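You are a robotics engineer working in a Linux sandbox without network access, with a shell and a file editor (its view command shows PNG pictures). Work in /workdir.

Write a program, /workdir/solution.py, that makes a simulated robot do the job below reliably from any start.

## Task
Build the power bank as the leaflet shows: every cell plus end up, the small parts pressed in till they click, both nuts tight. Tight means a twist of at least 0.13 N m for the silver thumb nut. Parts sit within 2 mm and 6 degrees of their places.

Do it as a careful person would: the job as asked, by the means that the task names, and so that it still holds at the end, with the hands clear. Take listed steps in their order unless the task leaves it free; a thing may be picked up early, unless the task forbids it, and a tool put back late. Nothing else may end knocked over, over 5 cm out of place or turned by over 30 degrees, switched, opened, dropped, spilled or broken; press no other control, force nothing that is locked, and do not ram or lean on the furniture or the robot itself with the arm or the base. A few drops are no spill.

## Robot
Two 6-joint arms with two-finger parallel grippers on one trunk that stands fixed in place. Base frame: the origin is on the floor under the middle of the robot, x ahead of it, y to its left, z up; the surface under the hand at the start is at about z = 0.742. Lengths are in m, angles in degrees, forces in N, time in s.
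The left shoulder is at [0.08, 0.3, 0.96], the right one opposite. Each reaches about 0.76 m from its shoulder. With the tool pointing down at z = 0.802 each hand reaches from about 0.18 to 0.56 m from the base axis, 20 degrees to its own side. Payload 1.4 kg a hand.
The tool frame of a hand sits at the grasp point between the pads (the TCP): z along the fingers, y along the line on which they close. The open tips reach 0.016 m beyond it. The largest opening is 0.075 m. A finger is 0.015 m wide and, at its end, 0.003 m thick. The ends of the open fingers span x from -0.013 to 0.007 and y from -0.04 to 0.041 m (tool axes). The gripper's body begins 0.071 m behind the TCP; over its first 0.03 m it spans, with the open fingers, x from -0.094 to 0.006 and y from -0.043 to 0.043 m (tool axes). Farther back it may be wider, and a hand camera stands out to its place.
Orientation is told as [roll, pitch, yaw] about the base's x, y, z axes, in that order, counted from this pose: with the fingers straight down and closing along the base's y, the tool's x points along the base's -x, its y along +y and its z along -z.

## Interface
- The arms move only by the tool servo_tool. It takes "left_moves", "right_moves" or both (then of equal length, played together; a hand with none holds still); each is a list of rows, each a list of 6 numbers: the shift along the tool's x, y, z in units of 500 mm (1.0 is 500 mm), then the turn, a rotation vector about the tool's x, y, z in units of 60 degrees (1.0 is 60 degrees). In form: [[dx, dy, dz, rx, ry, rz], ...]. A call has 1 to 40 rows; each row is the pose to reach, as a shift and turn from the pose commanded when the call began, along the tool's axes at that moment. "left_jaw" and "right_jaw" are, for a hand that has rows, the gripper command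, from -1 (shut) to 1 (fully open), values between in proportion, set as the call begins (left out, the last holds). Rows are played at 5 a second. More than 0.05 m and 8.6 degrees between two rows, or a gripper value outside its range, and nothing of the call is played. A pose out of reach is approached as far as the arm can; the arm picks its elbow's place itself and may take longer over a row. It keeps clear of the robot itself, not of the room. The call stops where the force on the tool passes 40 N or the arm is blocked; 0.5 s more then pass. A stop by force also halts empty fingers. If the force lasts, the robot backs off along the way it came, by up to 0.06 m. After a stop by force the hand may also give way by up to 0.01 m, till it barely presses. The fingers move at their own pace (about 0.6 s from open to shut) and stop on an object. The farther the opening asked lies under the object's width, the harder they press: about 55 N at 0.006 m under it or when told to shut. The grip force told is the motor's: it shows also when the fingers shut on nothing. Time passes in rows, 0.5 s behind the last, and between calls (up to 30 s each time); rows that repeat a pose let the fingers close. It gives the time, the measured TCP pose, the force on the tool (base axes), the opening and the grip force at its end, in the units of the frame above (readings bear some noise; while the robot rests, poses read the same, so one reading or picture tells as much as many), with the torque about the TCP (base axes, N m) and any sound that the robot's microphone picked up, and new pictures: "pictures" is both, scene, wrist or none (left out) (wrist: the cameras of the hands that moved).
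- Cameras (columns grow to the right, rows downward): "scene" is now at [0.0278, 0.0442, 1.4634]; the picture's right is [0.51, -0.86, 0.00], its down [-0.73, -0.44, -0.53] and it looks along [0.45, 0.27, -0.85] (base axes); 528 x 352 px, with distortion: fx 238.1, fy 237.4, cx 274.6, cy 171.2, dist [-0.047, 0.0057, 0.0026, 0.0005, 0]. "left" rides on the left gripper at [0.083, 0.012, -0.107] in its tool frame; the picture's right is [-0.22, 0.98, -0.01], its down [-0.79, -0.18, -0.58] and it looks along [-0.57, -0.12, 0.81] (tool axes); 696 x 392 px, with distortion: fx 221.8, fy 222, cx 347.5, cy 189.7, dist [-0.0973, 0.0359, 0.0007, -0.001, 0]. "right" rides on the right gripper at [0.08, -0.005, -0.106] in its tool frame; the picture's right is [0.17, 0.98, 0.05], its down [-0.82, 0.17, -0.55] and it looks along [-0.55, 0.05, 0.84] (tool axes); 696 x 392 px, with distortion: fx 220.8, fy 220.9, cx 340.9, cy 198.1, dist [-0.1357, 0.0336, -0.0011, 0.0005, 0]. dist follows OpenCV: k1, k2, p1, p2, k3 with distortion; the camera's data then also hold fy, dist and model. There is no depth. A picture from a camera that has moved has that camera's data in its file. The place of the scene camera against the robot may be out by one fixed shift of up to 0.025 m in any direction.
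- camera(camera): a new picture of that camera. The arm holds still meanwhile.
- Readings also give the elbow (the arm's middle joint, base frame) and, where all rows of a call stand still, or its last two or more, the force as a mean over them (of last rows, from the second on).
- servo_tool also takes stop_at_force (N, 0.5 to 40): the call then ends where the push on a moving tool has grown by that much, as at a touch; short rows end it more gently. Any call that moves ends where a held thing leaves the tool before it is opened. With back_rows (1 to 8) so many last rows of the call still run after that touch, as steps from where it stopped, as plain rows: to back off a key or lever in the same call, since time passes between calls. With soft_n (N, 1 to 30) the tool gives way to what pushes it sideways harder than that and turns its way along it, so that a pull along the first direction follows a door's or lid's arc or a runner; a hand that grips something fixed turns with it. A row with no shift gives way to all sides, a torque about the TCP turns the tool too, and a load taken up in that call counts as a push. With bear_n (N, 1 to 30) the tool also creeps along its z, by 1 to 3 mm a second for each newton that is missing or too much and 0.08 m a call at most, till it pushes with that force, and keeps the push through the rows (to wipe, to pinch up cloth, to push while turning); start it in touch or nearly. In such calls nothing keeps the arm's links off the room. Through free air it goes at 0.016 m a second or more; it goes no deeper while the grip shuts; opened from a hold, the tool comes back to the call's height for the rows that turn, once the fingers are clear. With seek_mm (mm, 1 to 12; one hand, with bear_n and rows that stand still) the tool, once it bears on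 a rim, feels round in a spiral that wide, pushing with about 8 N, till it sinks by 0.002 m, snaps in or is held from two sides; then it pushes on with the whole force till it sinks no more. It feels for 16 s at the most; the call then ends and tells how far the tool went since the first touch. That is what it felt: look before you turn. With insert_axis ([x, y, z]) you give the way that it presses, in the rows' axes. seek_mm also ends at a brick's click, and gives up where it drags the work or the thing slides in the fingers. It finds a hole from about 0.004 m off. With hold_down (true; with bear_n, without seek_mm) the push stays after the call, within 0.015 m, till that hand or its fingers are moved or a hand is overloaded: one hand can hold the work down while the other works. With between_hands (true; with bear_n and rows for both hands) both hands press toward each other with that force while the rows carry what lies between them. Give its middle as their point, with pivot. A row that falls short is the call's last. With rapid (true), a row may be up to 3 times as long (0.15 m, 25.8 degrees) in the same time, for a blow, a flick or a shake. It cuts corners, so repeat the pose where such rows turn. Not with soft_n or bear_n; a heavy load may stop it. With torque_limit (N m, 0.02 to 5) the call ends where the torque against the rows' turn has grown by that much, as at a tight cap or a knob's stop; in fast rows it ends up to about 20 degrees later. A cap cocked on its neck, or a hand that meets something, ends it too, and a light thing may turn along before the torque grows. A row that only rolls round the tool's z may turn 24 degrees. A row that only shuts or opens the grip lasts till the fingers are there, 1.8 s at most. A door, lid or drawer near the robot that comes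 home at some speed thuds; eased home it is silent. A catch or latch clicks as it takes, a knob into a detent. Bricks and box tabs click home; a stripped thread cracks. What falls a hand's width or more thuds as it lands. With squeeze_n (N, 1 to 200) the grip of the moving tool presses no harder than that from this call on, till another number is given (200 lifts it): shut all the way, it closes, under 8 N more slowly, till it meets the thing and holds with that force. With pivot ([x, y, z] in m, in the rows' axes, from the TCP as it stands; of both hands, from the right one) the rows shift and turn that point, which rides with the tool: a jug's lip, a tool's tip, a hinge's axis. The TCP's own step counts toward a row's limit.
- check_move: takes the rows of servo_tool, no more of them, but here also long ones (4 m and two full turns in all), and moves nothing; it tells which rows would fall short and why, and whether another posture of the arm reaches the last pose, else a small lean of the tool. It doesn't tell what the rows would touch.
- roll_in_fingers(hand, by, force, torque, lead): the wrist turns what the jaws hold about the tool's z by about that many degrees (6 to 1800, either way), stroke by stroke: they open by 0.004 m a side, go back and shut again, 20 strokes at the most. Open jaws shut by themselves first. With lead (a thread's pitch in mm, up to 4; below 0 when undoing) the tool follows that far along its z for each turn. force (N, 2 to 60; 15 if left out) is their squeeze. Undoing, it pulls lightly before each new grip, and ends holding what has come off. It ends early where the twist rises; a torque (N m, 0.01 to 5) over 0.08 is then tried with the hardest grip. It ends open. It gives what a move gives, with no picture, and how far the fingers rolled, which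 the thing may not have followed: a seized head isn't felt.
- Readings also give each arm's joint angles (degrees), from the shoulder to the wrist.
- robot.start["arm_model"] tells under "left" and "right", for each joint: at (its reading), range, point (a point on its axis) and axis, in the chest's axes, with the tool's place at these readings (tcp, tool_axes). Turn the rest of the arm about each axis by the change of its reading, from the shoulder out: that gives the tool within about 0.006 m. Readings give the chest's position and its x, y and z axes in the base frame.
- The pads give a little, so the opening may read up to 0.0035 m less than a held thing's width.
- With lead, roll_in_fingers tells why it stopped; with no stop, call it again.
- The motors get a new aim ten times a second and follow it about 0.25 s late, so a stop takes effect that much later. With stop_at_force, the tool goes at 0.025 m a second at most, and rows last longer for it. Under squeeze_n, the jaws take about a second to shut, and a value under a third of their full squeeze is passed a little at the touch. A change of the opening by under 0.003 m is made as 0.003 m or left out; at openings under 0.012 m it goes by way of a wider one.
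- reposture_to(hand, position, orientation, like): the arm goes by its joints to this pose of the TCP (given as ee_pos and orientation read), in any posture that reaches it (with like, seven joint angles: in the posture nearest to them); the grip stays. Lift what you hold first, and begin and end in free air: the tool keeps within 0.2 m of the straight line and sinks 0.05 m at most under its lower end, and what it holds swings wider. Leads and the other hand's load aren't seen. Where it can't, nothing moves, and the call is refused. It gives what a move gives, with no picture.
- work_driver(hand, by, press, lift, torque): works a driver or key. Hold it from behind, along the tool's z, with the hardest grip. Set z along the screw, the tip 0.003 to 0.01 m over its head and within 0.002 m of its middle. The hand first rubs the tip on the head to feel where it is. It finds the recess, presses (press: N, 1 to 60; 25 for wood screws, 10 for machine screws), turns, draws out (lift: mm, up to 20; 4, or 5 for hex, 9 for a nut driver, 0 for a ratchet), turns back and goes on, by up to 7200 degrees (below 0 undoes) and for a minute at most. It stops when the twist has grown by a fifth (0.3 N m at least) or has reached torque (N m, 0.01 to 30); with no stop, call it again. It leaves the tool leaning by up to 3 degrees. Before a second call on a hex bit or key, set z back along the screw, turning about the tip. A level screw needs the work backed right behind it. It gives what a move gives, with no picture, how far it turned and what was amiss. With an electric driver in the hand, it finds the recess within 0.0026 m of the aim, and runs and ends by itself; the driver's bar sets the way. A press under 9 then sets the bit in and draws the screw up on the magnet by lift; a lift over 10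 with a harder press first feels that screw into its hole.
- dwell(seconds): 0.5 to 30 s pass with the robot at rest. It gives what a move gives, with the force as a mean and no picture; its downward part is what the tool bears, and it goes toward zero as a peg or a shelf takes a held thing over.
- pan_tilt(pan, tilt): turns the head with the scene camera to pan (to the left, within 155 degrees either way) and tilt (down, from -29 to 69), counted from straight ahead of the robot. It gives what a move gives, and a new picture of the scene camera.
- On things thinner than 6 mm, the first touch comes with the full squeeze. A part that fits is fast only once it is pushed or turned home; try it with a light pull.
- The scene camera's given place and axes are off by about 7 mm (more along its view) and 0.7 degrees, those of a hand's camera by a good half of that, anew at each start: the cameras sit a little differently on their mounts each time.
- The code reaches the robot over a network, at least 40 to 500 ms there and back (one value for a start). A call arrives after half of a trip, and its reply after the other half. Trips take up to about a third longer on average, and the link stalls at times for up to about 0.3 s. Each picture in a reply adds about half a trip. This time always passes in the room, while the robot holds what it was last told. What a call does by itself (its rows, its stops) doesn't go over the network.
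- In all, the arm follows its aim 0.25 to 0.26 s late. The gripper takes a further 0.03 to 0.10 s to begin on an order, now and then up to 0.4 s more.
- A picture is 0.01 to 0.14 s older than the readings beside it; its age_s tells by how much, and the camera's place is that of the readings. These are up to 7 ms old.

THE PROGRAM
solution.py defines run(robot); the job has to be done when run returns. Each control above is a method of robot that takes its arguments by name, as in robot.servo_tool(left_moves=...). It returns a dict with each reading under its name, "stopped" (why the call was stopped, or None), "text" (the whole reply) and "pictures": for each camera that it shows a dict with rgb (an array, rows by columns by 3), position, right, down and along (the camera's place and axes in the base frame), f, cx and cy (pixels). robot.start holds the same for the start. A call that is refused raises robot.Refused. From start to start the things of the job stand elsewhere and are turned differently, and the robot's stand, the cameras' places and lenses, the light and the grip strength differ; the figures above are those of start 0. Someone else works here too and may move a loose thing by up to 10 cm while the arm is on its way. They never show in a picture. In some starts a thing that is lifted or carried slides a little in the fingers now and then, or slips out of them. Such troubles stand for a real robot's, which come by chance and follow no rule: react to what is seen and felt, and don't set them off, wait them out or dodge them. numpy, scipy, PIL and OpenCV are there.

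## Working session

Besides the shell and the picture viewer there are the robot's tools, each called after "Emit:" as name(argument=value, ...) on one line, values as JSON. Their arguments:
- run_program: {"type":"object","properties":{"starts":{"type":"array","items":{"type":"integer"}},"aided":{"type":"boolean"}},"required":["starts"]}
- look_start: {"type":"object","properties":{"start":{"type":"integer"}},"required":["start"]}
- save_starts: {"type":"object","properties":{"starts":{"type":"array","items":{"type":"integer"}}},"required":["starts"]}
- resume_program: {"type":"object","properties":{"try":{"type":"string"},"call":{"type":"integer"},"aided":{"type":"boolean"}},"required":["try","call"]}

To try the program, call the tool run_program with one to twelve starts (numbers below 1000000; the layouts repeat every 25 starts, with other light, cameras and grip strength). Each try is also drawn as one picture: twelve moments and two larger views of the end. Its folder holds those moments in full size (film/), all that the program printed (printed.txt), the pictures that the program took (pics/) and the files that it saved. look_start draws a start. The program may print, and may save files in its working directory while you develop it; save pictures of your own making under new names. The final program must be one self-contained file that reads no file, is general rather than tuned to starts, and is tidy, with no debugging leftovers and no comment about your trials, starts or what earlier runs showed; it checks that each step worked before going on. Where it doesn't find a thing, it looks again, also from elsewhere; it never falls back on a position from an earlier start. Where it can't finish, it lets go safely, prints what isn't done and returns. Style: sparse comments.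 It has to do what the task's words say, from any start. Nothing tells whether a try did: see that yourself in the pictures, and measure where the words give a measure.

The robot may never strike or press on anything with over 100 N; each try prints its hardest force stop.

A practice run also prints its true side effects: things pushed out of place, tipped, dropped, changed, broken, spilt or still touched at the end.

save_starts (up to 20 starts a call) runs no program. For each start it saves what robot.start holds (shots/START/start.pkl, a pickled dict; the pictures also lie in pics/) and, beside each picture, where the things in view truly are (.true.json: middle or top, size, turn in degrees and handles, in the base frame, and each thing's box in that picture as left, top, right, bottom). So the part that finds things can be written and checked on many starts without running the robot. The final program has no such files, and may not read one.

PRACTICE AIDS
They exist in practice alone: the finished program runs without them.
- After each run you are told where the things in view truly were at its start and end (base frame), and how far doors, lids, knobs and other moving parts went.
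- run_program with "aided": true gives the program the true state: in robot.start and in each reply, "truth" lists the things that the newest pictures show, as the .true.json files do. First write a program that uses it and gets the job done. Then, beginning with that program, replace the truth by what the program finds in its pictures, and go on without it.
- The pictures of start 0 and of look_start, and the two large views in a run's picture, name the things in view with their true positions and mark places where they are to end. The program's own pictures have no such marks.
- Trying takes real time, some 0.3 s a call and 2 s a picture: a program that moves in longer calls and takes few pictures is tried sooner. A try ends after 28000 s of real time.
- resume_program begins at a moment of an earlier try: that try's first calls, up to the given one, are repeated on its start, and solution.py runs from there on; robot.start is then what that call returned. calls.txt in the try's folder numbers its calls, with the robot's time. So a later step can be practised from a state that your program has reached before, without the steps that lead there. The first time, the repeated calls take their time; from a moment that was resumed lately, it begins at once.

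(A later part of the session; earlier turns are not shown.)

```bash
cd /workdir && sed -n 248,368p src/60_grasp.py
```

```text
        arm.held, arm.grip, arm.sure_grip, arm.width = thing, grip, grip, arm.gap
        self.gauge(arm, slips=[(0.5, 0.5)])
        arm.sure_grip = arm.grip

    def gauge(self, arm, base=None, slips=((1.5, 2), (4, 8))):
        """Finds the held part, and with both cameras the base that it goes on, in new pictures."""
        views, held, things, trials = [self.look(a) for a in (arm, arm.partner)[:2 if base else 1]], arm.held, self.scene.things, []
        if base:
            before = base.T
            fit([base.doubt(0.7, 0.1, 0.01, 0.7)], views, things, loose_views=True)
            self.scene.move_stack(base, before)
        for slide, swing in slips:
            lever = adjoint(inv(arm.grip)) * np.r_[MM * np.array([slide, 0.6, slide]), DEG * np.array([0.7, swing, 0.7])]
            held.T, held.cov = arm.view.tool @ arm.sure_grip, lever @ lever.T
            rating = search(held, views, things, colour_weight=0.6)
            trials.append((0.89 * rating - 0.03 if trials else rating, held.T, held.cov, bool(trials)))
            if rating > 0.6:
                break
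        held.rating, held.T, held.cov, slid = max(trials, key=lambda trial: trial[0])
        fit([held], views, things, (2, 1.5))
        trace("   gauge", offset(arm.sure_grip, inv(arm.view.tool) @ held.T) / np.repeat([MM, DEG], 3), [round(100 * t[0]) for t in trials], round(held.agreement, 2), base and (offset(before, base.T)[[0, 1, 5]] / [MM, MM, DEG], round(float(base.agreement), 2), [len(outline(v, held, things)[0]) for v in views], round(norm(views[1].eye - held.middle), 2)))
        arm.locate()
        arm.grip = inv(arm.tool) @ held.T
        if slid and held.rating > 0.3 or base and likeness(held, views[1:], things, 0.6)(held.T[None], 0)[0] > 0.35:
            arm.sure_grip = arm.grip

    def trim(self, arm, miss, tolerance):
        """Steers by the wrist alone, which moves finest, till the miss is within the tolerance."""
        for k in range(5):
            now, step = miss(arm.q), arm.wrist_step(miss)
            trace("    trim", now[:4] / MM, round(arm.view.support))
            if abs(now).max() < tolerance * (1 + 0.15 * k) or abs(miss(arm.q + step) - now).max() < tolerance / 2:
                break
            self.follow(arm, arm.shiver(arm.aim + np.clip(step * (0.7 if k else 0.95), -1.5 * DEG, 1.5 * DEG), WRIST_ONLY))
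            self.look(arm)

    def steer(self, arm, thing, T, allowed):
        """Brings the open hand to a pose about the thing, within what is allowed along the base's axes."""
        def miss(q):
            return MM * np.r_[(arm.tool_at(q) - T)[:3, 3] / allowed, offset(T, arm.tool_at(q))[3:] / (2 * DEG)]

        self.settle(arm, arm.joints(T), lambda: abs(miss(arm.q + arm.wrist_step(miss))).max() / MM)
        self.trim(arm, miss, MM)
        if abs(miss(arm.q)).max() > (3 + 0.5 * self.setbacks) * MM:
            self.back_off(arm, thing)
            self.unsure += self.scene.neighbours(thing)
            raise Trouble(f"the hand does not get to the {thing}")

    def line_up(self, arm, goal, tolerance, hover=3.5 * MM):
        """Brings the held part to where the shoulder alone can lower it into the pose; returns the aim for that."""
        held = arm.held

        def landing(q):
            return arm.swung(q, (goal - arm.tool_at(q) @ arm.grip)[2, 3])

        def miss(q):
            return aside(held.shape, arm.tool_at(landing(q)) @ arm.grip, goal)

        self.settle(arm, arm.swung(arm.joints(goal @ inv(arm.grip)), hover),
                    lambda: max(abs(miss(arm.q)).max(), abs(held.T[2, 3] - goal[2, 3] - hover)) / (2.5 * MM))
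        self.trim(arm, miss, tolerance)
        return arm.aim + landing(arm.q) - arm.q

    def lower(self, arm, touch, height):
        """Lowers the shoulder past the aim for a touch, against its friction, till the tool has sunk by the height."""
        down, level = arm.swung(arm.q, -MM) - arm.q, arm.tool[2, 3] - height
        for lead in DEG * np.array([0.9, 1.25, 1.6]):
            self.follow(arm, np.linspace(arm.aim, touch + 4 * down + lead * SHOULDER_ONLY, 7))
            if arm.tool[2, 3] < level + 0.7 * MM:
                break

    def enter(self, arm, seat, entry, play, attempt):
        """Lines the held part up over its seat, whose mouth is at the height entry, and tells whether it went in."""
        held, goal = arm.held, seat.at(entry)

        def inside():
            self.look(arm)
            depth = goal[2, 3] - apply(held.T, ends(held.shape))[:, 2].max()
            trace("   depth", offset(seat.at(entry), held.T) / np.repeat([MM, DEG], 3), arm.force, knack)
            beside = abs(aside(held.shape, held.T, goal)).max()
            if shallow:
                return arm.clicked or depth > -1.5 * MM and beside < play + (2 if knack else 0.5) * MM
            return depth > 2 * MM and beside < play + (3 if peg else 1.5) * MM

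        peg, shallow = held.shape.round and held.radius < 0.025, entry < 2.5 * MM
        knack = (("seek", "hook", "stir") if peg else (None, "stir", "seek") if shallow else ["stir"] * 3)[attempt % 3]
        if knack == "hook" and self.hook(arm, goal):
            return inside()
        touch = self.line_up(arm, goal, max(0.6 * play, 0.5 * MM))
        self.lower(arm, touch, (held.T - goal)[2, 3])
        if not shallow and inside():
            return True
        if knack == "seek":
            if not arm.play([arm.aim] * 3, bear_n=6, seek_mm=3, insert_axis=(-arm.tool[2, :3]).tolist()):
                arm.let_up(self.robot.dwell(seconds=0.5))
        elif knack:
            sinking = np.arange(-2, 9 if attempt else 4.5, 0.16)[:, None] * (arm.swung(arm.q, -MM) - arm.q)
            self.follow(arm, arm.stir(touch, 2.2 + 0.08 * attempt, len(sinking)) + sinking)
        return inside()

    def hook(self, arm, goal):
        """Slides a tilted peg along till its low edge catches in the hole, and rights it; tells whether there was room."""
        def tools(ahead, tilt, height):
            return shift(*MM * (ahead * way + height * UP)) @ about(goal[:3, 3], cv2.Rodrigues(np.cross(UP, way) * tilt * DEG)[0]) @ goal @ inv(arm.grip)

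        k = np.arange(49)
        stages = np.c_[np.interp(k, [3, 17, 33, 43], [-1.5, 10, 10, 0]), np.interp(k, [17, 35], [14, 0]), np.interp(k, [0, 1, 26, 43], [0.5, 0, 0, -4])]
        for way in np.outer([1, -1], unit(np.cross(arm.tool[:3, 1], UP))):
            path, start = arm.joints(np.array([tools(*stage) for stage in stages])), tools(*stages[0]) @ arm.grip
            if arm.room(path).min() > 3 * DEG and self.can_hold(arm, start):
                touch = self.line_up(arm, start, 0.7 * MM)
                self.lower(arm, touch, (arm.held.T - start)[2, 3])
                self.follow(arm, arm.stir(touch, 1.3, 48) + path[1:] - path[0] + arm.yielding(arm.q, goal[:3, 3], -3 * UP))
                return True
        return False

    def slide(self, arm, seat, height):
        """Moves the held part straight up or down, with a trembling wrist."""
        way = arm.trail(arm.line(shift(z=height - seat.miss(arm.held)[1]) @ arm.tool, 1.2 * MM))
        self.follow(arm, [aim + (-1) ** k * 1.5 * arm.STICTION * WRIST_ONLY for k, aim in enumerate(way)] + way[-1:])
        self.look(arm)
```

```bash
cd /workdir && cat src/40_arm.py; python dev/sm.py 049; python dev/sm.py 048
```

```text
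# ---------------------------------------------------------------- moving an arm

SHOULDER_ONLY, WRIST_ONLY = np.eye(6)[1], np.arange(6) > 2


class Arm:
    """An arm driven joint by joint. Its angles are true ones, unless they are called readings."""

    STICTION = DEG * np.array([0.4, 1.0, -0.9, 0.65, 0.6, 0.55])
    DRAG = DEG * np.array([0.25, 0.9, 0.5, 0.5, 0.45, 0.38])
    STIFFNESS = np.array([75, 70, 70, 15, 10, 10])

    def __init__(self, robot, side):
        self.robot, self.side, self.outward = robot, side, 1 if side == "left" else -1
        self.base = np.array([0.06, 0.3 * self.outward, 0.96])
        self.read(robot.start)
        self.command, self.aim = self.read_pose, self.reading
        self.calibration = Calibration(self.base, inv(self.read_pose) @ camera_pose(robot.start["pictures"][side]))
        self.lens = Lens(robot.start["pictures"][side])
        self.bias, self.residual = DEG * np.array([0, -0.25, 0, 0, 0, 0]), np.eye(4)
        self.held, self.grip, self.width, self.heard, self.view = None, None, 0.0, "", None
        self.rest, self.partner, self.sure_grip = self.reading, None, None

    def read(self, reply):
        angles, s = DEG * np.array(reply[self.side + "_joint angles"]), -self.outward
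        self.reading = (angles[[0, 1, 3, 4, 5, 6]] - [0, 0, 0, 0, np.pi / 2, 0]) * [s, 1, 1, 1, s, s]
        R = Rotation.from_euler("xyz", reply[self.side + "_orientation"], degrees=True).as_matrix()
        self.read_pose = pose(R * [-1, 1, -1], reply[self.side + "_ee_pos"])
        self.gap = reply[self.side + "_finger_gap"]
        self.force, self.torque = np.array(reply[self.side + "_force"]), np.array(reply[self.side + "_ft_torque"])

    @property
    def clicked(self):
        return "snap" in self.heard or "click" in self.heard

    @property
    def q(self):
        return self.reading + self.calibration.error(self.reading)

    @property
    def tool(self):
        return self.tool_at(self.q)

    @property
    def stand(self):
        return shift(*self.calibration.drift(self.reading)) @ self.calibration.stand

    def locate(self):
        self.residual = inv(self.stand @ forward(self.base, self.q)) @ self.view.tool

    def tool_at(self, q):
        return self.stand @ forward(self.base, q) @ self.residual

    def joints(self, T):
        return inverse(self.base, inv(self.stand) @ T @ inv(self.residual))

    def way(self, tools):
        """Joint angles for poses that the tool is to pass without a look, allowing for its drift."""
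        drift = self.calibration.drift
        return self.joints(pose(p=drift(self.reading) - drift(self.reading + self.joints(tools) - self.q)) @ tools)

    def beside(self, centre, aside=55, distance=0.245, lean=10, turn=0, z=1.0):
        """The joints for a pose whose bearing lies outward of the centre's; left to itself, the pose of rest."""
        s = self.outward
        bearing = s * min(s * np.arctan2(*(centre - self.base)[1::-1]) + aside * DEG, (55 if distance < 0.25 else 40) * DEG)
        place = (*(self.base + distance * rot(2, bearing)[:, 0])[:2], z)
        return self.joints(pose(tool_axes(bearing + s * turn * DEG, lean * DEG), place))

    def room(self, q):
        return np.minimum(joint_room(q), joint_room(q - self.calibration.values[:6]))

    def aim_for(self, q):
        return q - self.calibration.error(q - self.calibration.values[:6]) + self.bias

    def line(self, T, step=6 * MM):
        """Joint angles along a straight way of the tool."""
        move = offset(self.tool, T)
        count = int(max(norm(move[:3]), 0.15 * norm(move[3:])) / step) + 1
        return self.joints(self.tool @ nudges(np.linspace(0 * move, move, count + 1)[1:]))

    def towards(self, T):
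        """The small joint step that brings the tool to the pose, damped where the arm is stretched."""
        weights = np.repeat([1, 0.15], 3)
        J = jacobian(self.base, self.q) * weights[:, None]
        error = (offset(self.tool, T).reshape(2, 3) @ self.tool[:3, :3].T).ravel() * weights
        return np.linalg.solve(J.T @ J + 0.025 ** 2 * np.eye(6), J.T @ error)

    def wrist_step(self, miss):
        """The small step of the wrist that best cancels the miss, a function of the joints."""
        q = self.q
        J = np.array([(miss(q + step) - miss(q)) * 1000 for step in np.diag(WRIST_ONLY) / 1000]).T
        return np.linalg.solve(J.T @ J + 1e-4 * np.eye(6), -J.T @ miss(q))

    def swung(self, q, height):
        """The joints after the shoulder alone has raised the tool."""
        return q + SHOULDER_ONLY * height / jacobian(self.base, q)[2, 1]

    def yielding(self, q, point, force):
        """How far the aims must lie beyond the joints to exert the force at the point."""
        return force @ jacobian(self.base, q, point)[:3] / self.STIFFNESS

    def hand(self, gap=None, load=None):
        """Balls that cover the hand, its camera and a load, in the tool's frame."""
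        shape, grip = load or (self.held and self.held.shape, self.grip)
        parts = [gripper_balls(round(self.gap if gap is None else gap, 3)), moved(self.calibration.mount, CAMERA_BALLS)]
        return np.concatenate(parts + ([moved(grip, shape.balls())] if shape else []))

    def balls(self, q, hand):
        T, joints, _ = chain(self.base, q)
        links = [np.c_[np.linspace(joints[k], joints[k + 1], 6), [radius] * 6] for k, radius in ((1, 0.06), (2, 0.06), (3, 0.05))]
        return moved(self.stand, np.concatenate(links + [moved(T @ self.residual, hand)]))

    def play(self, aims, gap=None, **options):
        """Sends the motors through the given aims; returns why that was cut short, if it was."""
        steps, self.view = [(self.aim, self.command)], None
        for aim in aims:
            start, move = steps[-1][0], offset(steps[-1][1], forward(self.base, aim))
            count = int(max(norm(move[:3]) / 0.028, norm(move[3:]) / (8 * DEG), abs(aim - start)[:5].max() / (4 * DEG))) + 1
            steps += [(a, forward(self.base, a)) for a in np.linspace(start, aim, count + 1)[1:]]
        if gap is not None:
            options[self.side + "_jaw"] = float(np.clip(gap / 0.0375 - 1, -1, 1))
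        for k in range(1, len(steps), 40):
            rows = [(offset(self.command, T) / np.repeat([0.5, 60 * DEG], 3)).tolist() for _, T in steps[k:k + 40]]
            reply = self.robot.servo_tool(**{self.side + "_moves": rows}, **options)
            self.aim, self.command = steps[k:k + 40][-1]
            self.read(reply)
            self.heard += str(reply.get("heard") or "")
            if reply["stopped"] or "out of reach" in reply["text"]:
                trace("STOP", reply["stopped"], reply["text"].partition("out of reach")[2][:150])
                self.let_up(reply)
                return reply["stopped"] or f"the {self.side} arm fell short"
        return None

    def let_up(self, reply):
        """Commands the pose that is read, so that the command is known again."""
        for arm in (self, self.partner)[:2 if reply["stopped"] else 1]:
            arm.read(reply)
            arm.aim, arm.command = arm.reading, arm.read_pose
        with contextlib.suppress(self.robot.Refused):
            self.read(self.robot.reposture_to(hand=self.side, position=reply[self.side + "_ee_pos"],
                                              orientation=reply[self.side + "_orientation"],
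                                              like=reply[self.side + "_joint angles"]))

    def trail(self, path):
        """Aims that lead the joints along the path in spite of their friction."""
        path = np.array([self.q, *path])
        leads = self.DRAG * np.tanh((path[1:] - path[np.maximum(np.arange(len(path) - 1) - 4, 0)]) / (0.3 * DEG))
        return [self.aim_for(q) + lead for q, lead in zip(path[1:], leads)]

    def shiver(self, aim, joints=1.0, size=2.2, count=14):
        """A fading shiver, which leaves sticky joints at their aim."""
        return [aim + k * self.STICTION * joints for k in np.linspace(size, 0.6, count) * (-1) ** np.arange(count)] + [aim]

    def stir(self, aim, size, count=24):
        """A trembling of all joints about the aim, by which a part finds its way in."""
        swell = size * np.sin(np.linspace(0.5, np.pi, count)) ** 0.5
        phases = np.arange(count)[:, None] * [1.3, 3.1, 2.6, 1.9, 1.5, 2.2] + RANDOM.uniform(0, 7, 6)
        return aim + swell[:, None] * np.sin(phases) * self.STICTION * [0.7, 1, 0.7, 1, 1, 1]

    def picture(self):
        picture = self.robot.camera(camera=self.side)["pictures"][self.side]
        return View(picture, self.calibration, self.reading, self.gap)
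049_start200 56 38 38 44 33 33 50 85 34 38 35 169 46 28 91 311 | t 3575 cpu 273
   7 left arm fell short @371
   11 coax port @529,548,585..x4; stopped in row  (left hand): forc @541; port block was not what it seemed @567,606; shunt port @638
   15 shunt nut @863,889,1092..x5; hand does not get to nut @889,941,965..x5; nut was not caught well @902,1073,1131..x4; stopped in row  (right hand): for @1000; nut has moved @1004; nut was not what it seemed @1012,1031
049_start204 56 51 57 58 56 37 75 56 32 38 1147 | t 4458 cpu 183
   10 lamp chip has moved @1240; there is no room to set lamp chip  @1706,1706,1706..x4
049_start205 67 45 39 37 61 67 46 70 99 56 126 34 71 44 242 261 449 | t 5408 cpu 305
   7 green cell has moved @411
   8 shunt charge @477; coax contact @500; shunt contact @522
   9 charge board has moved @581
   16 coax button @1410,1435,1472..x6; button was not what it seemed @1456,1487,1527..x4; button was not caught well @1662; shunt button @1679,1704
049_start206 89 57 31 51 50 53 77 41 82 79 37 42 126 107 169 266 | t 3716 cpu 316
   8 coax contact @494; shunt contact @517
   9 shunt charge @576,599; hand does not get to charge board @599; right arm fell short @615
   12 sleeve was not caught well @745,775
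   13 shunt top @860; top plate has moved @895
   14 hand does not get to nut @1034
   15 coax nut @1136; shunt nut @1161; nut is no longer where it was @1163; hand does not get to nut @1200; nut has moved @1203; shunt button @1210,1237,1259..x4; shunt dome @1280,1321,1341..x5
049_start209 67 68 44 60 76 97 57 48 54 88 277 31 82 108 382 347 46 | t 5236 cpu 231
   1 right arm fell short @140,143,149..x6
   9 right arm fell short @628
   12 shunt sleeve @1012
   13 shunt top @1094,1116; hand does not get to top plate @1116
   14 nut was not caught well @1213
   15 shunt nut @1584,1596,1608; nut has moved @1588,1600
   16 shunt button @1931,1953
049_start212 76 45 45 53 108 62 65 94 53 78 362 36 67 121 493 220 2 | t 5609 cpu 194
   9 charge board has moved @648
   12 sleeve is no longer where it was @1124
   13 shunt top @1189,1209,1229; hand does not get to top plate @1209,1229; top plate has moved @1266
049_start216 65 52 101 48 73 61 38 62 71 371 702 | t 4148 cpu 287
   2 pink cell slipped out of fingers @178; pink cell has moved @203
   4 green cell has moved @316
   5 green cell has moved @387
   7 green cell has moved @486
   8 contact plate slipped out of finge @560
   9 hand does not get to charge board @783,809,882..x4; charge board was not caught well @838
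   10 lamp chip has moved @991,1619,1631..x4; lamp chip is not to be seen in its @1188; lamp chip was not what it seemed @1206,1686; there is no room to set lamp chip  @1423,1560; lamp chip is no longer where it wa @1596; shunt lamp @1617,1628,1640..x4
049_start218 102 38 35 61 40 43 58 37 60 36 56 40 64 32 125 82 59 72 | t 2808 cpu 158
   8 shunt contact @459
   10 hand does not get to lamp chip @575
   17 dome is no longer where it was @1016
049_start219 63 39 37 48 36 39 29 41 81 142 39 292 | t 2474 cpu 224
   8 hand does not get to contact plate @397,424
   9 charge board was not caught well @475; hand does not get to charge board @511,537; shunt charge @511,537
   11 shunt port @639,649,675..x13; port block has moved @642,808,845; hand does not get to port block @675,701,727..x8; port block is no longer where it w @880; port block was not caught well @927
049_start221 56 42 54 32 61 291 44 44 39 36 55 37 54 90 94 108 70 90 | t 3424 cpu 172
   5 green cell has moved @474
   10 hand does not get to lamp chip @763
   13 hand does not get to top plate @913,929
049_start223 88 46 77 67 61 96 61 43 170 205 302 46 74 274 135 588 3 | t 6774 cpu 386
   8 hand does not get to contact plate @607; contact plate was not caught well @642,682; shunt contact @662
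   9 shunt charge @754; hand does not get to charge board @805,831,848..x5
   10 hand does not get to lamp chip @1195
   13 coax top @1381,1533; shunt top @1401; hand does not get to top plate @1456,1490,1525..x4; left arm fell short @1611
   15 coax nut @1790; hand does not get to nut @1872
049_start224 56 37 41 80 39 49 42 54 29 32 27 48 48 75 423 233 53 52 | t 4065 cpu 203
   3 pink cell slipped out of fingers @190; left arm fell short @208
   5 green cell has moved @302
   13 shunt top @627; hand does not get to top plate @663
   14 nut slipped out of fingers @911
048_start200 63 51 52 46 34 29 39 77 30 80 32 108 | t 1987 cpu 456
   9 stopped in row  (left hand): held @483; charge board was not caught well @496
   11 coax port @578,623,641..x5; port block was not what it seemed @599; no hand can take port block @615,619
048_start204 113 53 47 40 42 38 63 75 | t 1541 cpu 178
   7 green cell slipped out of fingers @451; coax green @470,480,491..x5; left arm finds no free way @472,482,493..x5
048_start205 102 33 67 51 79 60 56 73 171 152 | t 2473 cpu 456
   8 shunt charge @566; charge board was not caught well @585; coax contact @600; shunt contact @619,674; contact plate was not caught well @637; charge board was not what it seeme @655
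   9 shunt charge @737,748; stopped in row  (right hand): hel @748; charge board is no longer where it @751; no hand can take charge board @812,817; charge board was not what it seeme @824,887
048_start206 58 55 44 46 51 37 50 44 89 66 40 208 100 22 | t 2724 cpu 464
   8 coax contact @430; shunt contact @448
   9 shunt charge @519; stopped in row  (left hand): held @553
   11 shunt port @625,654,682..x5; port block was not caught well @636,666,694..x5; coax port @776
   12 sleeve was not caught well @845
   13 no hand can take top plate @933,939,945..x5
048_start209 73 63 59 43 67 59 62 74 51 36 41 37 180 74 246 1208 | t 6527 cpu 265
   7 green cell has moved @474
   8 contact plate has moved @547,558
   12 shunt sleeve @710; sleeve is no longer where it was @731
   13 shunt top @890
   15 right arm fell short @1642,1738,1818..x4; nut does not come tight @2416
048_start211 167 48 60 65 75 60 42 45 42 77 216 31 75 38 161 85 49 64 | t 3591 cpu 214
048_start213 69 37 40 40 50 41 37 29 33 41 32 32 68 30 92 87 56 51 | t 2498 cpu 164
048_start214 68 64 63 57 68 37 89 191 51 114 250 40 68 114 108 116 86 32 | t 4466 cpu 263
   9 charge board was not caught well @754; port block was not what it seemed @770; shunt charge @795
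   13 top plate was not caught well @1224
048_start217 109 42 62 56 48 42 47 51 40 42 49 130 60 33 173 280 324 54 | t 4358 cpu 279
   0 pink cell slipped out of fingers @133
   11 shunt port @633; port block was not caught well @652
   16 button has moved @1312; button was not caught well @1503; shunt button @1521,1547
048_start219 69 72 45 55 33 41 39 52 42 140 49 145 | t 2435 cpu 376
   9 charge board was not caught well @513,544,579
   11 no hand can take port block @682; coax port @691,706,723..x6; stopped in row  (left hand): forc @700; shunt port @779; port block was not caught well @794
048_start222 80 58 57 51 38 34 32 144 34 94 233 46 168 44 90 156 99 50 | t 4091 cpu 288
   7 green cell slipped out of fingers @408; shunt green @431,454
   15 shunt nut @1248,1284
048_start223 64 44 42 62 136 49 40 61 122 84 37 42 80 100 105 233 | t 3690 cpu 312
   8 contact plate was not caught well @563; coax contact @580; shunt contact @599
   9 shunt charge @665,676; charge board has moved @669
   13 coax top @908; shunt top @928
   15 coax nut @1113,1289,1325; nut has moved @1207; nut was not what it seemed @1214,1276,1308; nut slipped out of fingers @1256; stopped in row  (left hand): hel @1258; stopped in row  (right hand): arm @1343
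```

```bash
cd /workdir && cat src/30_scene.py
```

```text
# ---------------------------------------------------------------- finding things

def table_tilt(points):
    """The rotation that makes the flat patches near each other lie level."""
    steps = (points[:, None] - points).reshape(-1, 3)
    steps, slope = steps[(norm(steps) < 0.12) & (abs(steps[:, 2]) < 4 * MM)], np.zeros(2)
    for tolerance in np.geomspace(2 * MM, 0.4 * MM, 40):
        weighted = steps[:, :2] * np.exp(-((steps[:, 2] - steps[:, :2] @ slope) / tolerance) ** 2 / 2)[:, None]
        slope = np.linalg.solve(weighted.T @ steps[:, :2], weighted.T @ steps[:, 2])
    return Rotation.from_rotvec([-slope[1], slope[0], 0]).as_matrix()


def leaning_boards(points, level):
    """The leaflets, as solid slabs fitted to the landmarks above the table."""
    points, boards = points[points[:, 2] > level + 0.035], []
    while len(points) > 30 and len(boards) < 2:
        a, b, c = points[RANDOM.integers(len(points), size=(3, 400))]
        normals = unit(np.cross(b - a, c - a))
        near = (abs(points @ normals.T - (a * normals).sum(1)) < 3 * MM) & (abs(abs(normals[:, 2]) - 0.5) < 0.3)
        on = near[:, near.sum(0).argmax()]
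        on &= norm(points - np.median(points[on], axis=0)) < 0.3
        if on.sum() < 25:
            break
        middle = points[on].mean(0)
        normal = np.linalg.svd(points[on] - middle, full_matrices=False)[2][2]
        normal = normal * np.sign(normal[2])
        if abs(normal[2] - 0.5) > 0.3:
            points = points[~on]
            continue
        side = unit(np.cross(UP, normal))
        T = pose(np.c_[side, np.cross(normal, side), normal], middle)
        left, right = np.percentile((points[on] - middle) @ side, (0.5, 99.5)) / MM
        boards.append(Thing(Shape("leaflet").solid(-250, 0, right - left + 50, 440, ((left + right) / 2, 0)), T))
        points = points[boards[-1].shape.distance(T, points) > 0.03]
    return boards


def fence(holder):
    """A bound short of the wall at the left end of the bench."""
    return Thing(Shape("wall").solid(-50, 750, 200, 1400, (640 * np.sign(holder.T[1, 0]), 0)), holder.T)


class Mosaic:
    """How well the views agree on colours and edges, at each place over the table."""

    PITCH, BORDER = 2.5 * MM, 50

    def __init__(self, views, low, high):
        self.views, self.maps = views, collections.OrderedDict()
        self.grid = np.stack(np.meshgrid(*(np.arange(a, b, self.PITCH) for a, b in zip(low, high))), -1)

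    def blend(self, z, values, power):
        coarse = self.grid[::4, ::4] + 1.5 * self.PITCH
        points, votes, total = np.dstack([coarse, np.full(coarse.shape[:2], z)]), 0, 4.0
        for view in self.views:
            uv, weight = (cv2.resize(a.astype("f"), None, fx=4, fy=4)[:len(self.grid), :self.grid.shape[1]]
                          for a in (view.project(points), norm(points - view.eye) ** -power))
            weight = np.atleast_3d(weight * (view.room(uv) > 0))
            votes, total = votes + weight * np.atleast_3d(values(view, uv)), total + weight
        return votes / total

    def layer(self, cue, z):
        z = round(z / (4 * MM)) * 4 * MM
        if (cue, z) not in self.maps:
            if cue in COLOURS:
                layer = self.blend(z, lambda view, uv: view.shows(cue, uv), 2)[..., 0]
            else:
                tone = np.log(self.blend(z, lambda view, uv: sample(view.rgb, uv) / view.calibration.white.astype("f"), 4) + 0.2)
                slope = cv2.Scharr(tone, -1, 1, 0, scale=1 / 32) + 1j * cv2.Scharr(tone, -1, 0, 1, scale=1 / 32)
                layer = (slope ** 2).sum(2) / ((abs(slope) ** 2).sum(2) + 0.002)
            self.maps[cue, z] = np.pad(layer, self.BORDER)
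            if len(self.maps) > 30:
                self.maps.popitem(last=False)
        self.maps.move_to_end((cue, z))
        return self.maps[cue, z]

    def at(self, cue, points):
        return sample(self.layer(cue, points[0, 2]), (points[:, :2] - self.grid[0, 0]) / self.PITCH + self.BORDER)

    def share(self, cue, points, weights=None):
        rows, columns = self.grid.shape[:2]
        cells = (points[:, :2] / self.PITCH).round().astype(int) + self.BORDER
        parts = (self.layer(cue, z)[v:v + rows, u:u + columns] for (u, v), z in zip(cells, points[:, 2]))
        return sum(parts if weights is None else map(np.multiply, parts, weights.tolist())).real / len(points)

    def candidates(self, shape, rests, count):
        """The likeliest poses of the shape, which lies as in one of the rests, turned about the vertical."""
        best, which, poses = np.zeros(self.grid.shape[:2], "f"), np.zeros(self.grid.shape[:2], int), []
        for rest in rests:
            spots = {colour: points for colour, points in shape.spots_seen(rest, rest[:3, 3] + UP).items() if colour != "dim"}
            edges, tangents, weights = shape.edges_seen(rest, rest[:3, 3] + 0.2 * UP)
            few = np.s_[::len(edges) // 40 + 1]
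            turns = 1 if shape.round and abs(rest[2, 2]) > 0.9 else 24 if Thing(shape, rest).radius < 0.03 else 60
            for angle in np.arange(turns if spots else 0) * 2 * np.pi / turns:
                T = spin(2, angle) @ rest
                shares = [self.share(colour, apply(T, points)) + 0.1 for colour, points in spots.items()]
                score = np.prod(shares, axis=0) ** (1 / len(shares)) - 0.1
                normals = tangents[few] @ T[:3, :3].T @ [1j, 1, 0]
                score *= 0.1 + np.maximum(self.share("edges", apply(T, edges[few]), normals ** 2 * weights[few] / weights.mean()), 0)
                which[score > best], best = len(poses), np.maximum(best, score)
                poses.append(T)
        v, u = np.nonzero((best == cv2.dilate(best, np.ones((9, 9)))) & (best > max(0.02, 0.2 * best.max())))
        cells = sorted(zip(v, u), key=best.__getitem__, reverse=True)[:count]
        return [Thing(shape, shift(*self.grid[cell]) @ poses[which[cell]], best[cell]) for cell in cells]


def resting(shape, R, z):
    return pose(R, (*-(R @ shape.bounds().mean(0))[:2], z + shape.reach(-R[2])))


def merit(thing):
    return thing.rating * (1 if thing.upright else 0.9)


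class Scene:
    """The table, the holder, the parts and what else stands about."""

    AREA = (0.1, -0.7), (0.85, 0.85)

    def __init__(self, views):
        self.views, self.shapes = list(views), make_shapes()
        self.things, self.risers, self.mistaken = [], [], []
        self.level, self.landmarks = rough_alignment(views), Landmarks()
        self.add_landmarks(views, UP, self.level + np.arange(-0.02, 0.036, 0.002))
        stand = about(np.array([0.5, 0, self.level]), table_tilt(self.landmarks.points))
        self.landmarks = Landmarks()
        for view in views:
            view.T, view.calibration.stand = stand @ view.T, stand
            view.mask_hand(2)
        self.add_landmarks(views, UP, self.level + np.arange(-0.02, 0.036, 0.002))
        facing = rot(2, -12 * DEG) @ rot(1, -55 * DEG) @ UP
        self.add_landmarks(views, facing, facing @ [0.75, 0, self.level] + np.arange(-0.15, 0.15, 0.003))
        self.boards = leaning_boards(self.landmarks.points, self.level)
        balance_white(views, self.level)

    def add_landmarks(self, views, normal, depths):
        for view in views:
            nearest = sorted(self.views, key=lambda other: norm(other.eye - view.eye))
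            self.landmarks.extend(view, nearest[1:11], normal, depths)
        for _ in range(2):
            self.landmarks.refine(self.views)

    def named(self, name):
        return [thing for thing in self.things if thing.shape.name == name]

    def loose(self, name=None):
        return [t for t in self.things if t.shape.name in ([name] if name else PARTS) and t not in self.stack]

    def clearance(self, balls, skip=(), table=True, room=0.03):
        if table:
            heights = balls @ [0, 0, 1, -1] - self.level
            low = balls[heights < room + 0.02]
            to_clutter = self.clutter.query(low[:, :3], distance_upper_bound=0.08)[0] - low[:, 3] - 0.01
            room = min(heights.min(), to_clutter.min(initial=room))
        for thing in self.things + self.boards + self.risers:
            near = balls[norm(balls[:, :3] - thing.middle) - balls[:, 3] < thing.radius + room]
            if len(near) and thing not in skip:
                room = min(room, (thing.shape.distance(thing.T, near[:, :3]) - near[:, 3]).min())
        return room

    def inside(self, points, skip):
        hit = np.zeros(points.shape[:-1], bool)
        for thing in {*self.things, *self.boards, *self.risers} - {skip}:
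            near = norm(points - thing.middle) < thing.radius
            hit[near] |= thing.shape.distance(thing.T, points[near]) < 0
        return hit

    def free_spots(self, thing):
        """Places on the bare table and on the risers where the thing may be set down."""
        room = max(thing.shape.bounds()[1, :2]) * 0.8
        cells = np.argwhere(self.bare[::8, ::8] > room) * 8 * Mosaic.PITCH
        places = [(*(self.AREA[0] + cell[::-1]), self.level) for cell in cells]
        places = [p for p in places if self.clearance(np.array([[*p, 0]]) + [0, 0, 0.01, 0], [thing], False, 1) > room + 0.015]
        places += [riser.T[:3, 3] for riser in self.risers if min(riser.radius / thing.radius, 1) > 0.3
                   and self.clearance(moved(riser.T, np.zeros((1, 4))), [thing, riser], False, 1) > 0.02]
        return pose(p=np.reshape(places, (-1, 3)))

    def map_table(self, mosaic):
        """Notes the bare table about the work, the risers, and where unknown things lie."""
        table, mat = (mosaic.share(colour, np.array([[0, 0, self.level]])) for colour in ("table", "mat"))
        bare = (table > 0.6).astype(np.uint8)
        cells = [(thing.corners[:, :2] - self.AREA[0]) / mosaic.PITCH for thing in self.things]
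        known = cv2.fillConvexPoly(0 * bare, cv2.convexHull(np.concatenate(cells).astype(np.int32)), 1)
        known = cv2.distanceTransform(1 - known, cv2.DIST_L2, 3) * mosaic.PITCH < 0.1
        self.bare = cv2.distanceTransform(bare * known, cv2.DIST_L2, 3) * mosaic.PITCH
        self.risers = [Thing(Shape("riser").solid(-9, 0, *1.15 * thing.shape.bounds()[1, :2] / MM), thing.T)
                       for thing in self.things if thing.T[2, 3] > self.level + 7 * MM and thing.shape.name in ON_RISERS]
        points = mosaic.grid[::4, ::4][cv2.blur(table + mat, (5, 5))[::4, ::4] < 0.25]
        points = np.c_[points, np.full(len(points), self.level + 0.01)]
        self.note_clutter(points[apply(inv(self.holder.T), points)[:, 0] > 0.25])

    def note_clutter(self, points):
        self.clutter = cKDTree(points[np.min([t.shape.distance(t.T, points) for t in self.things], axis=0) > 0.03])

    def move_stack(self, base, before):
        for thing in self.stack:
            if thing is not base:
                thing.T = base.T @ inv(before) @ thing.T

    def neighbours(self, thing):
        return [t for t in self.loose() if t is not thing and t.shape.distance(t.T, thing.middle) < thing.radius + 0.015]

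    def is_real(self, thing):
        """Whether the thing is neither a picture on a leaflet nor one that is known already."""
        afloat = thing.radius < 0.025 and thing.T[2, 3] - thing.shape.reach(-thing.T[2, :3]) > self.level + 3 * MM
        return (all(board.shape.distance(board.T, thing.middle - (0.05 if afloat else 0.028) * board.T[:3, 2]) > -0.025
                    for board in self.boards)
                and all(norm(t.middle - thing.middle) > 0.01 for t in self.named(thing.shape.name) if t is not thing))

    def is_free(self, thing):
        """Whether the thing is clear of all that is known, and neither on nor under a loose part."""
        room = max(min(np.subtract(*thing.shape.bounds()[::-1])) / 2 - 3 * MM, MM)
        column = thing.middle + np.arange(-20, 21, 2)[:, None] * MM * UP
        return self.is_real(thing) and all(
            other.shape.distance(other.T, column if other in self.loose() else thing.middle).min() > room
            and norm(other.middle - thing.middle) > 8 * MM for other in self.things if other is not thing)

    def refine(self, thing, views, flat=3.0, height=2.5, tilt=1.0):
        others = [other for other in self.things if other.shape is not thing.shape or norm(other.middle - thing.middle) > 15 * MM]
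        search(thing.doubt(flat, height, tilt, 7), views, others, 200 if tilt < 5 else 600)
        fit([thing.doubt(3, height, min(tilt, 3), 4)], views, others)
        thing.rating = likeness(thing, views, others)(thing.T[None], 0)[0]
        return thing

    def seems_gone(self, thing, views):
        views = [view for view in best_views(views, thing, 4)
                 if norm(view.eye - thing.middle) < 0.4 and len(outline(view, thing, self.things)[0]) > 20]
        return len(views) > 1 and self.refine(Thing(thing.shape, thing.T), views).rating < 0.22 * thing.shape.plainness

    def identify(self, thing, views):
        """The best of all the ways in which the thing may lie about its place."""
        def evidence(trial, trust=1.0):
            surplus = trust * merit(trial) - 0.2 * shape.plainness
            return surplus * (sum((outline(view, trial, others)[2] ** 2).sum() for view in views) if surplus > 0 else 1)

        shape, found = thing.shape, [thing]
        jitter = pose(p=RANDOM.normal(0, [2 * MM + 0.05 * thing.radius] * 2 + [2 * MM], (40, 3)))
        floor = max(thing.T[2, 3] - shape.reach(-thing.T[2, :3]), self.level + MM)
        others = [other for other in self.things if other is not thing]
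        for R in shape.lies:
            turns = spin(2, np.arange(1 if shape.round and abs(R[2, 2]) > 0.9 else 18) * 20 * DEG)
            trials = [Thing(shape, T) for T in shift(*thing.middle[:2]) @ turns @ resting(shape, R, floor)]
            ratings = [likeness(trial, views[:3], others)(jitter @ trial.T, 1.5 * MM).max() for trial in trials]
            found += [self.refine(trials[k], views, 3 + 50 * thing.radius) for k in np.argsort(ratings)[-2:]]
        found.sort(key=evidence, reverse=True)
        leaning = [self.refine(Thing(shape, trial.T), views, 3, 4, 10) for trial in found[:3]]
        best = max(leaning, key=evidence)
        trace(" lies", thing, [(round(np.arccos(min(t.T[2, 2], 1)) / DEG), round(100 * t.rating), round(evidence(t))) for t in found[:4] + leaning])
        return best if evidence(best, 0.85) > evidence(found[0]) else found[0]

    def open_share(self, thing, mosaic):
        """How much of what lies around the thing is table, mat, wood or something known."""
        ring, ways = apply(thing.T, thing.shape.balls()[:, :3]), compass(12)
        ring = (*thing.middle[:2], ring[:, 2].min()) + ways * (((ring - thing.middle) @ ways.T).max(0) + 8 * MM)[:, None]
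        known = np.min([other.shape.distance(other.T, ring) for other in self.things], axis=0) < 6 * MM
        return np.minimum(known + sum(mosaic.at(colour, ring) for colour in ("table", "mat", "wood")) / 0.7, 1).mean()

    def credit(self, thing):
        """Less than one where such a thing has been looked for in vain."""
        return 0.85 ** sum(other.shape is thing.shape and norm(other.middle - thing.middle) < 0.02 for other in self.mistaken)

    def candidates(self, mosaic, name, wanted, any_lie):
        shape, tops = self.shapes[name], [round((thing.corners[:, 2].max() - self.level) / MM) for thing in self.stack]
        lifts = [11.5] if name in ON_RISERS else [0] if name in ("rack", "sleeve") else [1, 5]
        rests = [resting(shape, R, self.level + lift * MM) for R in shape.lies[:4 if any_lie else 1]
                 for lift in ({*lifts, 1, 6, 18, tops[0], max(tops)} if any_lie else lifts)]
        trials = [t for t in mosaic.candidates(shape, rests, 100) if norm(t.middle - self.holder.middle) < 0.65 and self.is_free(t)]
        trials.sort(key=lambda thing: -thing.rating * self.credit(thing))
        scores, found = [thing.rating * self.credit(thing) for thing in trials[:12]], []
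        for thing, score in zip(trials, scores):
            trust, views = min(score / min(scores[:wanted]) + 0.2, 1), best_views(mosaic.views, thing, 7)
            if len(views) > 1 and trust > 0.7:
                self.refine(thing, views, 3 + 50 * thing.radius, 4 if any_lie else 2.5)
                found.append((thing, trust * self.credit(thing) * min(self.open_share(thing, mosaic) + 0.15, 1)))
        found.sort(key=lambda item: -merit(item[0]) * item[1])
        for thing, trust in found[:wanted + 1]:
            if any_lie or thing.radius < 0.025:
                thing = self.identify(thing, best_views(mosaic.views, thing, 7))
            thing.rating *= trust
            yield thing

    def missing(self):
        return {name: count - len(self.named(name)) for name, count in {"rack": 1, **PARTS}.items() if count > len(self.named(name))}

    def find_parts(self, mosaic, any_lie=False, least=0.25):
        """Adds the missing things that the mosaic's views show, and returns them."""
        known = len(self.things)
        for name, wanted in self.missing().items():
            found = sorted(self.candidates(mosaic, name, wanted, any_lie), key=merit, reverse=True)
            trace("found", [(t, round(100 * merit(t))) for t in found])
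            for thing in found:
                plain = merit(thing) / thing.shape.plainness ** any_lie > least + 0.05 * (not thing.upright)
                if plain and name in self.missing() and self.is_free(thing):
                    self.things.append(thing)
        return self.things[known:]

    def find_holder(self, mosaic):
        shape, best = self.shapes["holder in jig"], (0.3, None, None)
        rests = [shift(z=self.level + z) for z in np.arange(-12, 12, 4) * MM]
        for trial, scale in itertools.product(mosaic.candidates(shape, rests, 3), (0.95 * MM, MM, 1.05 * MM)):
            shape.scale, thing = scale, Thing(shape, trial.T)
            views = best_views(mosaic.views, thing, 6)
            best = max(best, (search(thing.doubt(3, 4, 0.05, 4), views), thing, scale), key=lambda item: item[0])
        trace("holder", best)
        if best[1] is None:
            raise Trouble("the cell holder is not to be seen")
        _, both, shape.scale = best
        mosaic.maps.clear()
        views = best_views(mosaic.views, both, 14)
        fit([both.doubt(3, 3, 0.05, 3)], views, (), (3, 2, 2, 1.5), rescale=True)
        for other in self.shapes.values():
            other.scale = shape.scale
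        self.level = both.T[2, 3] - 7.5 * shape.scale
        self.holder, jig = (Thing(self.shapes[name], both.T).doubt(1, 0.2, 0.05, 1) for name in ("holder", "jig"))
        self.things, self.stack = [self.holder, jig], [self.holder]
        fit(self.things, views)
```

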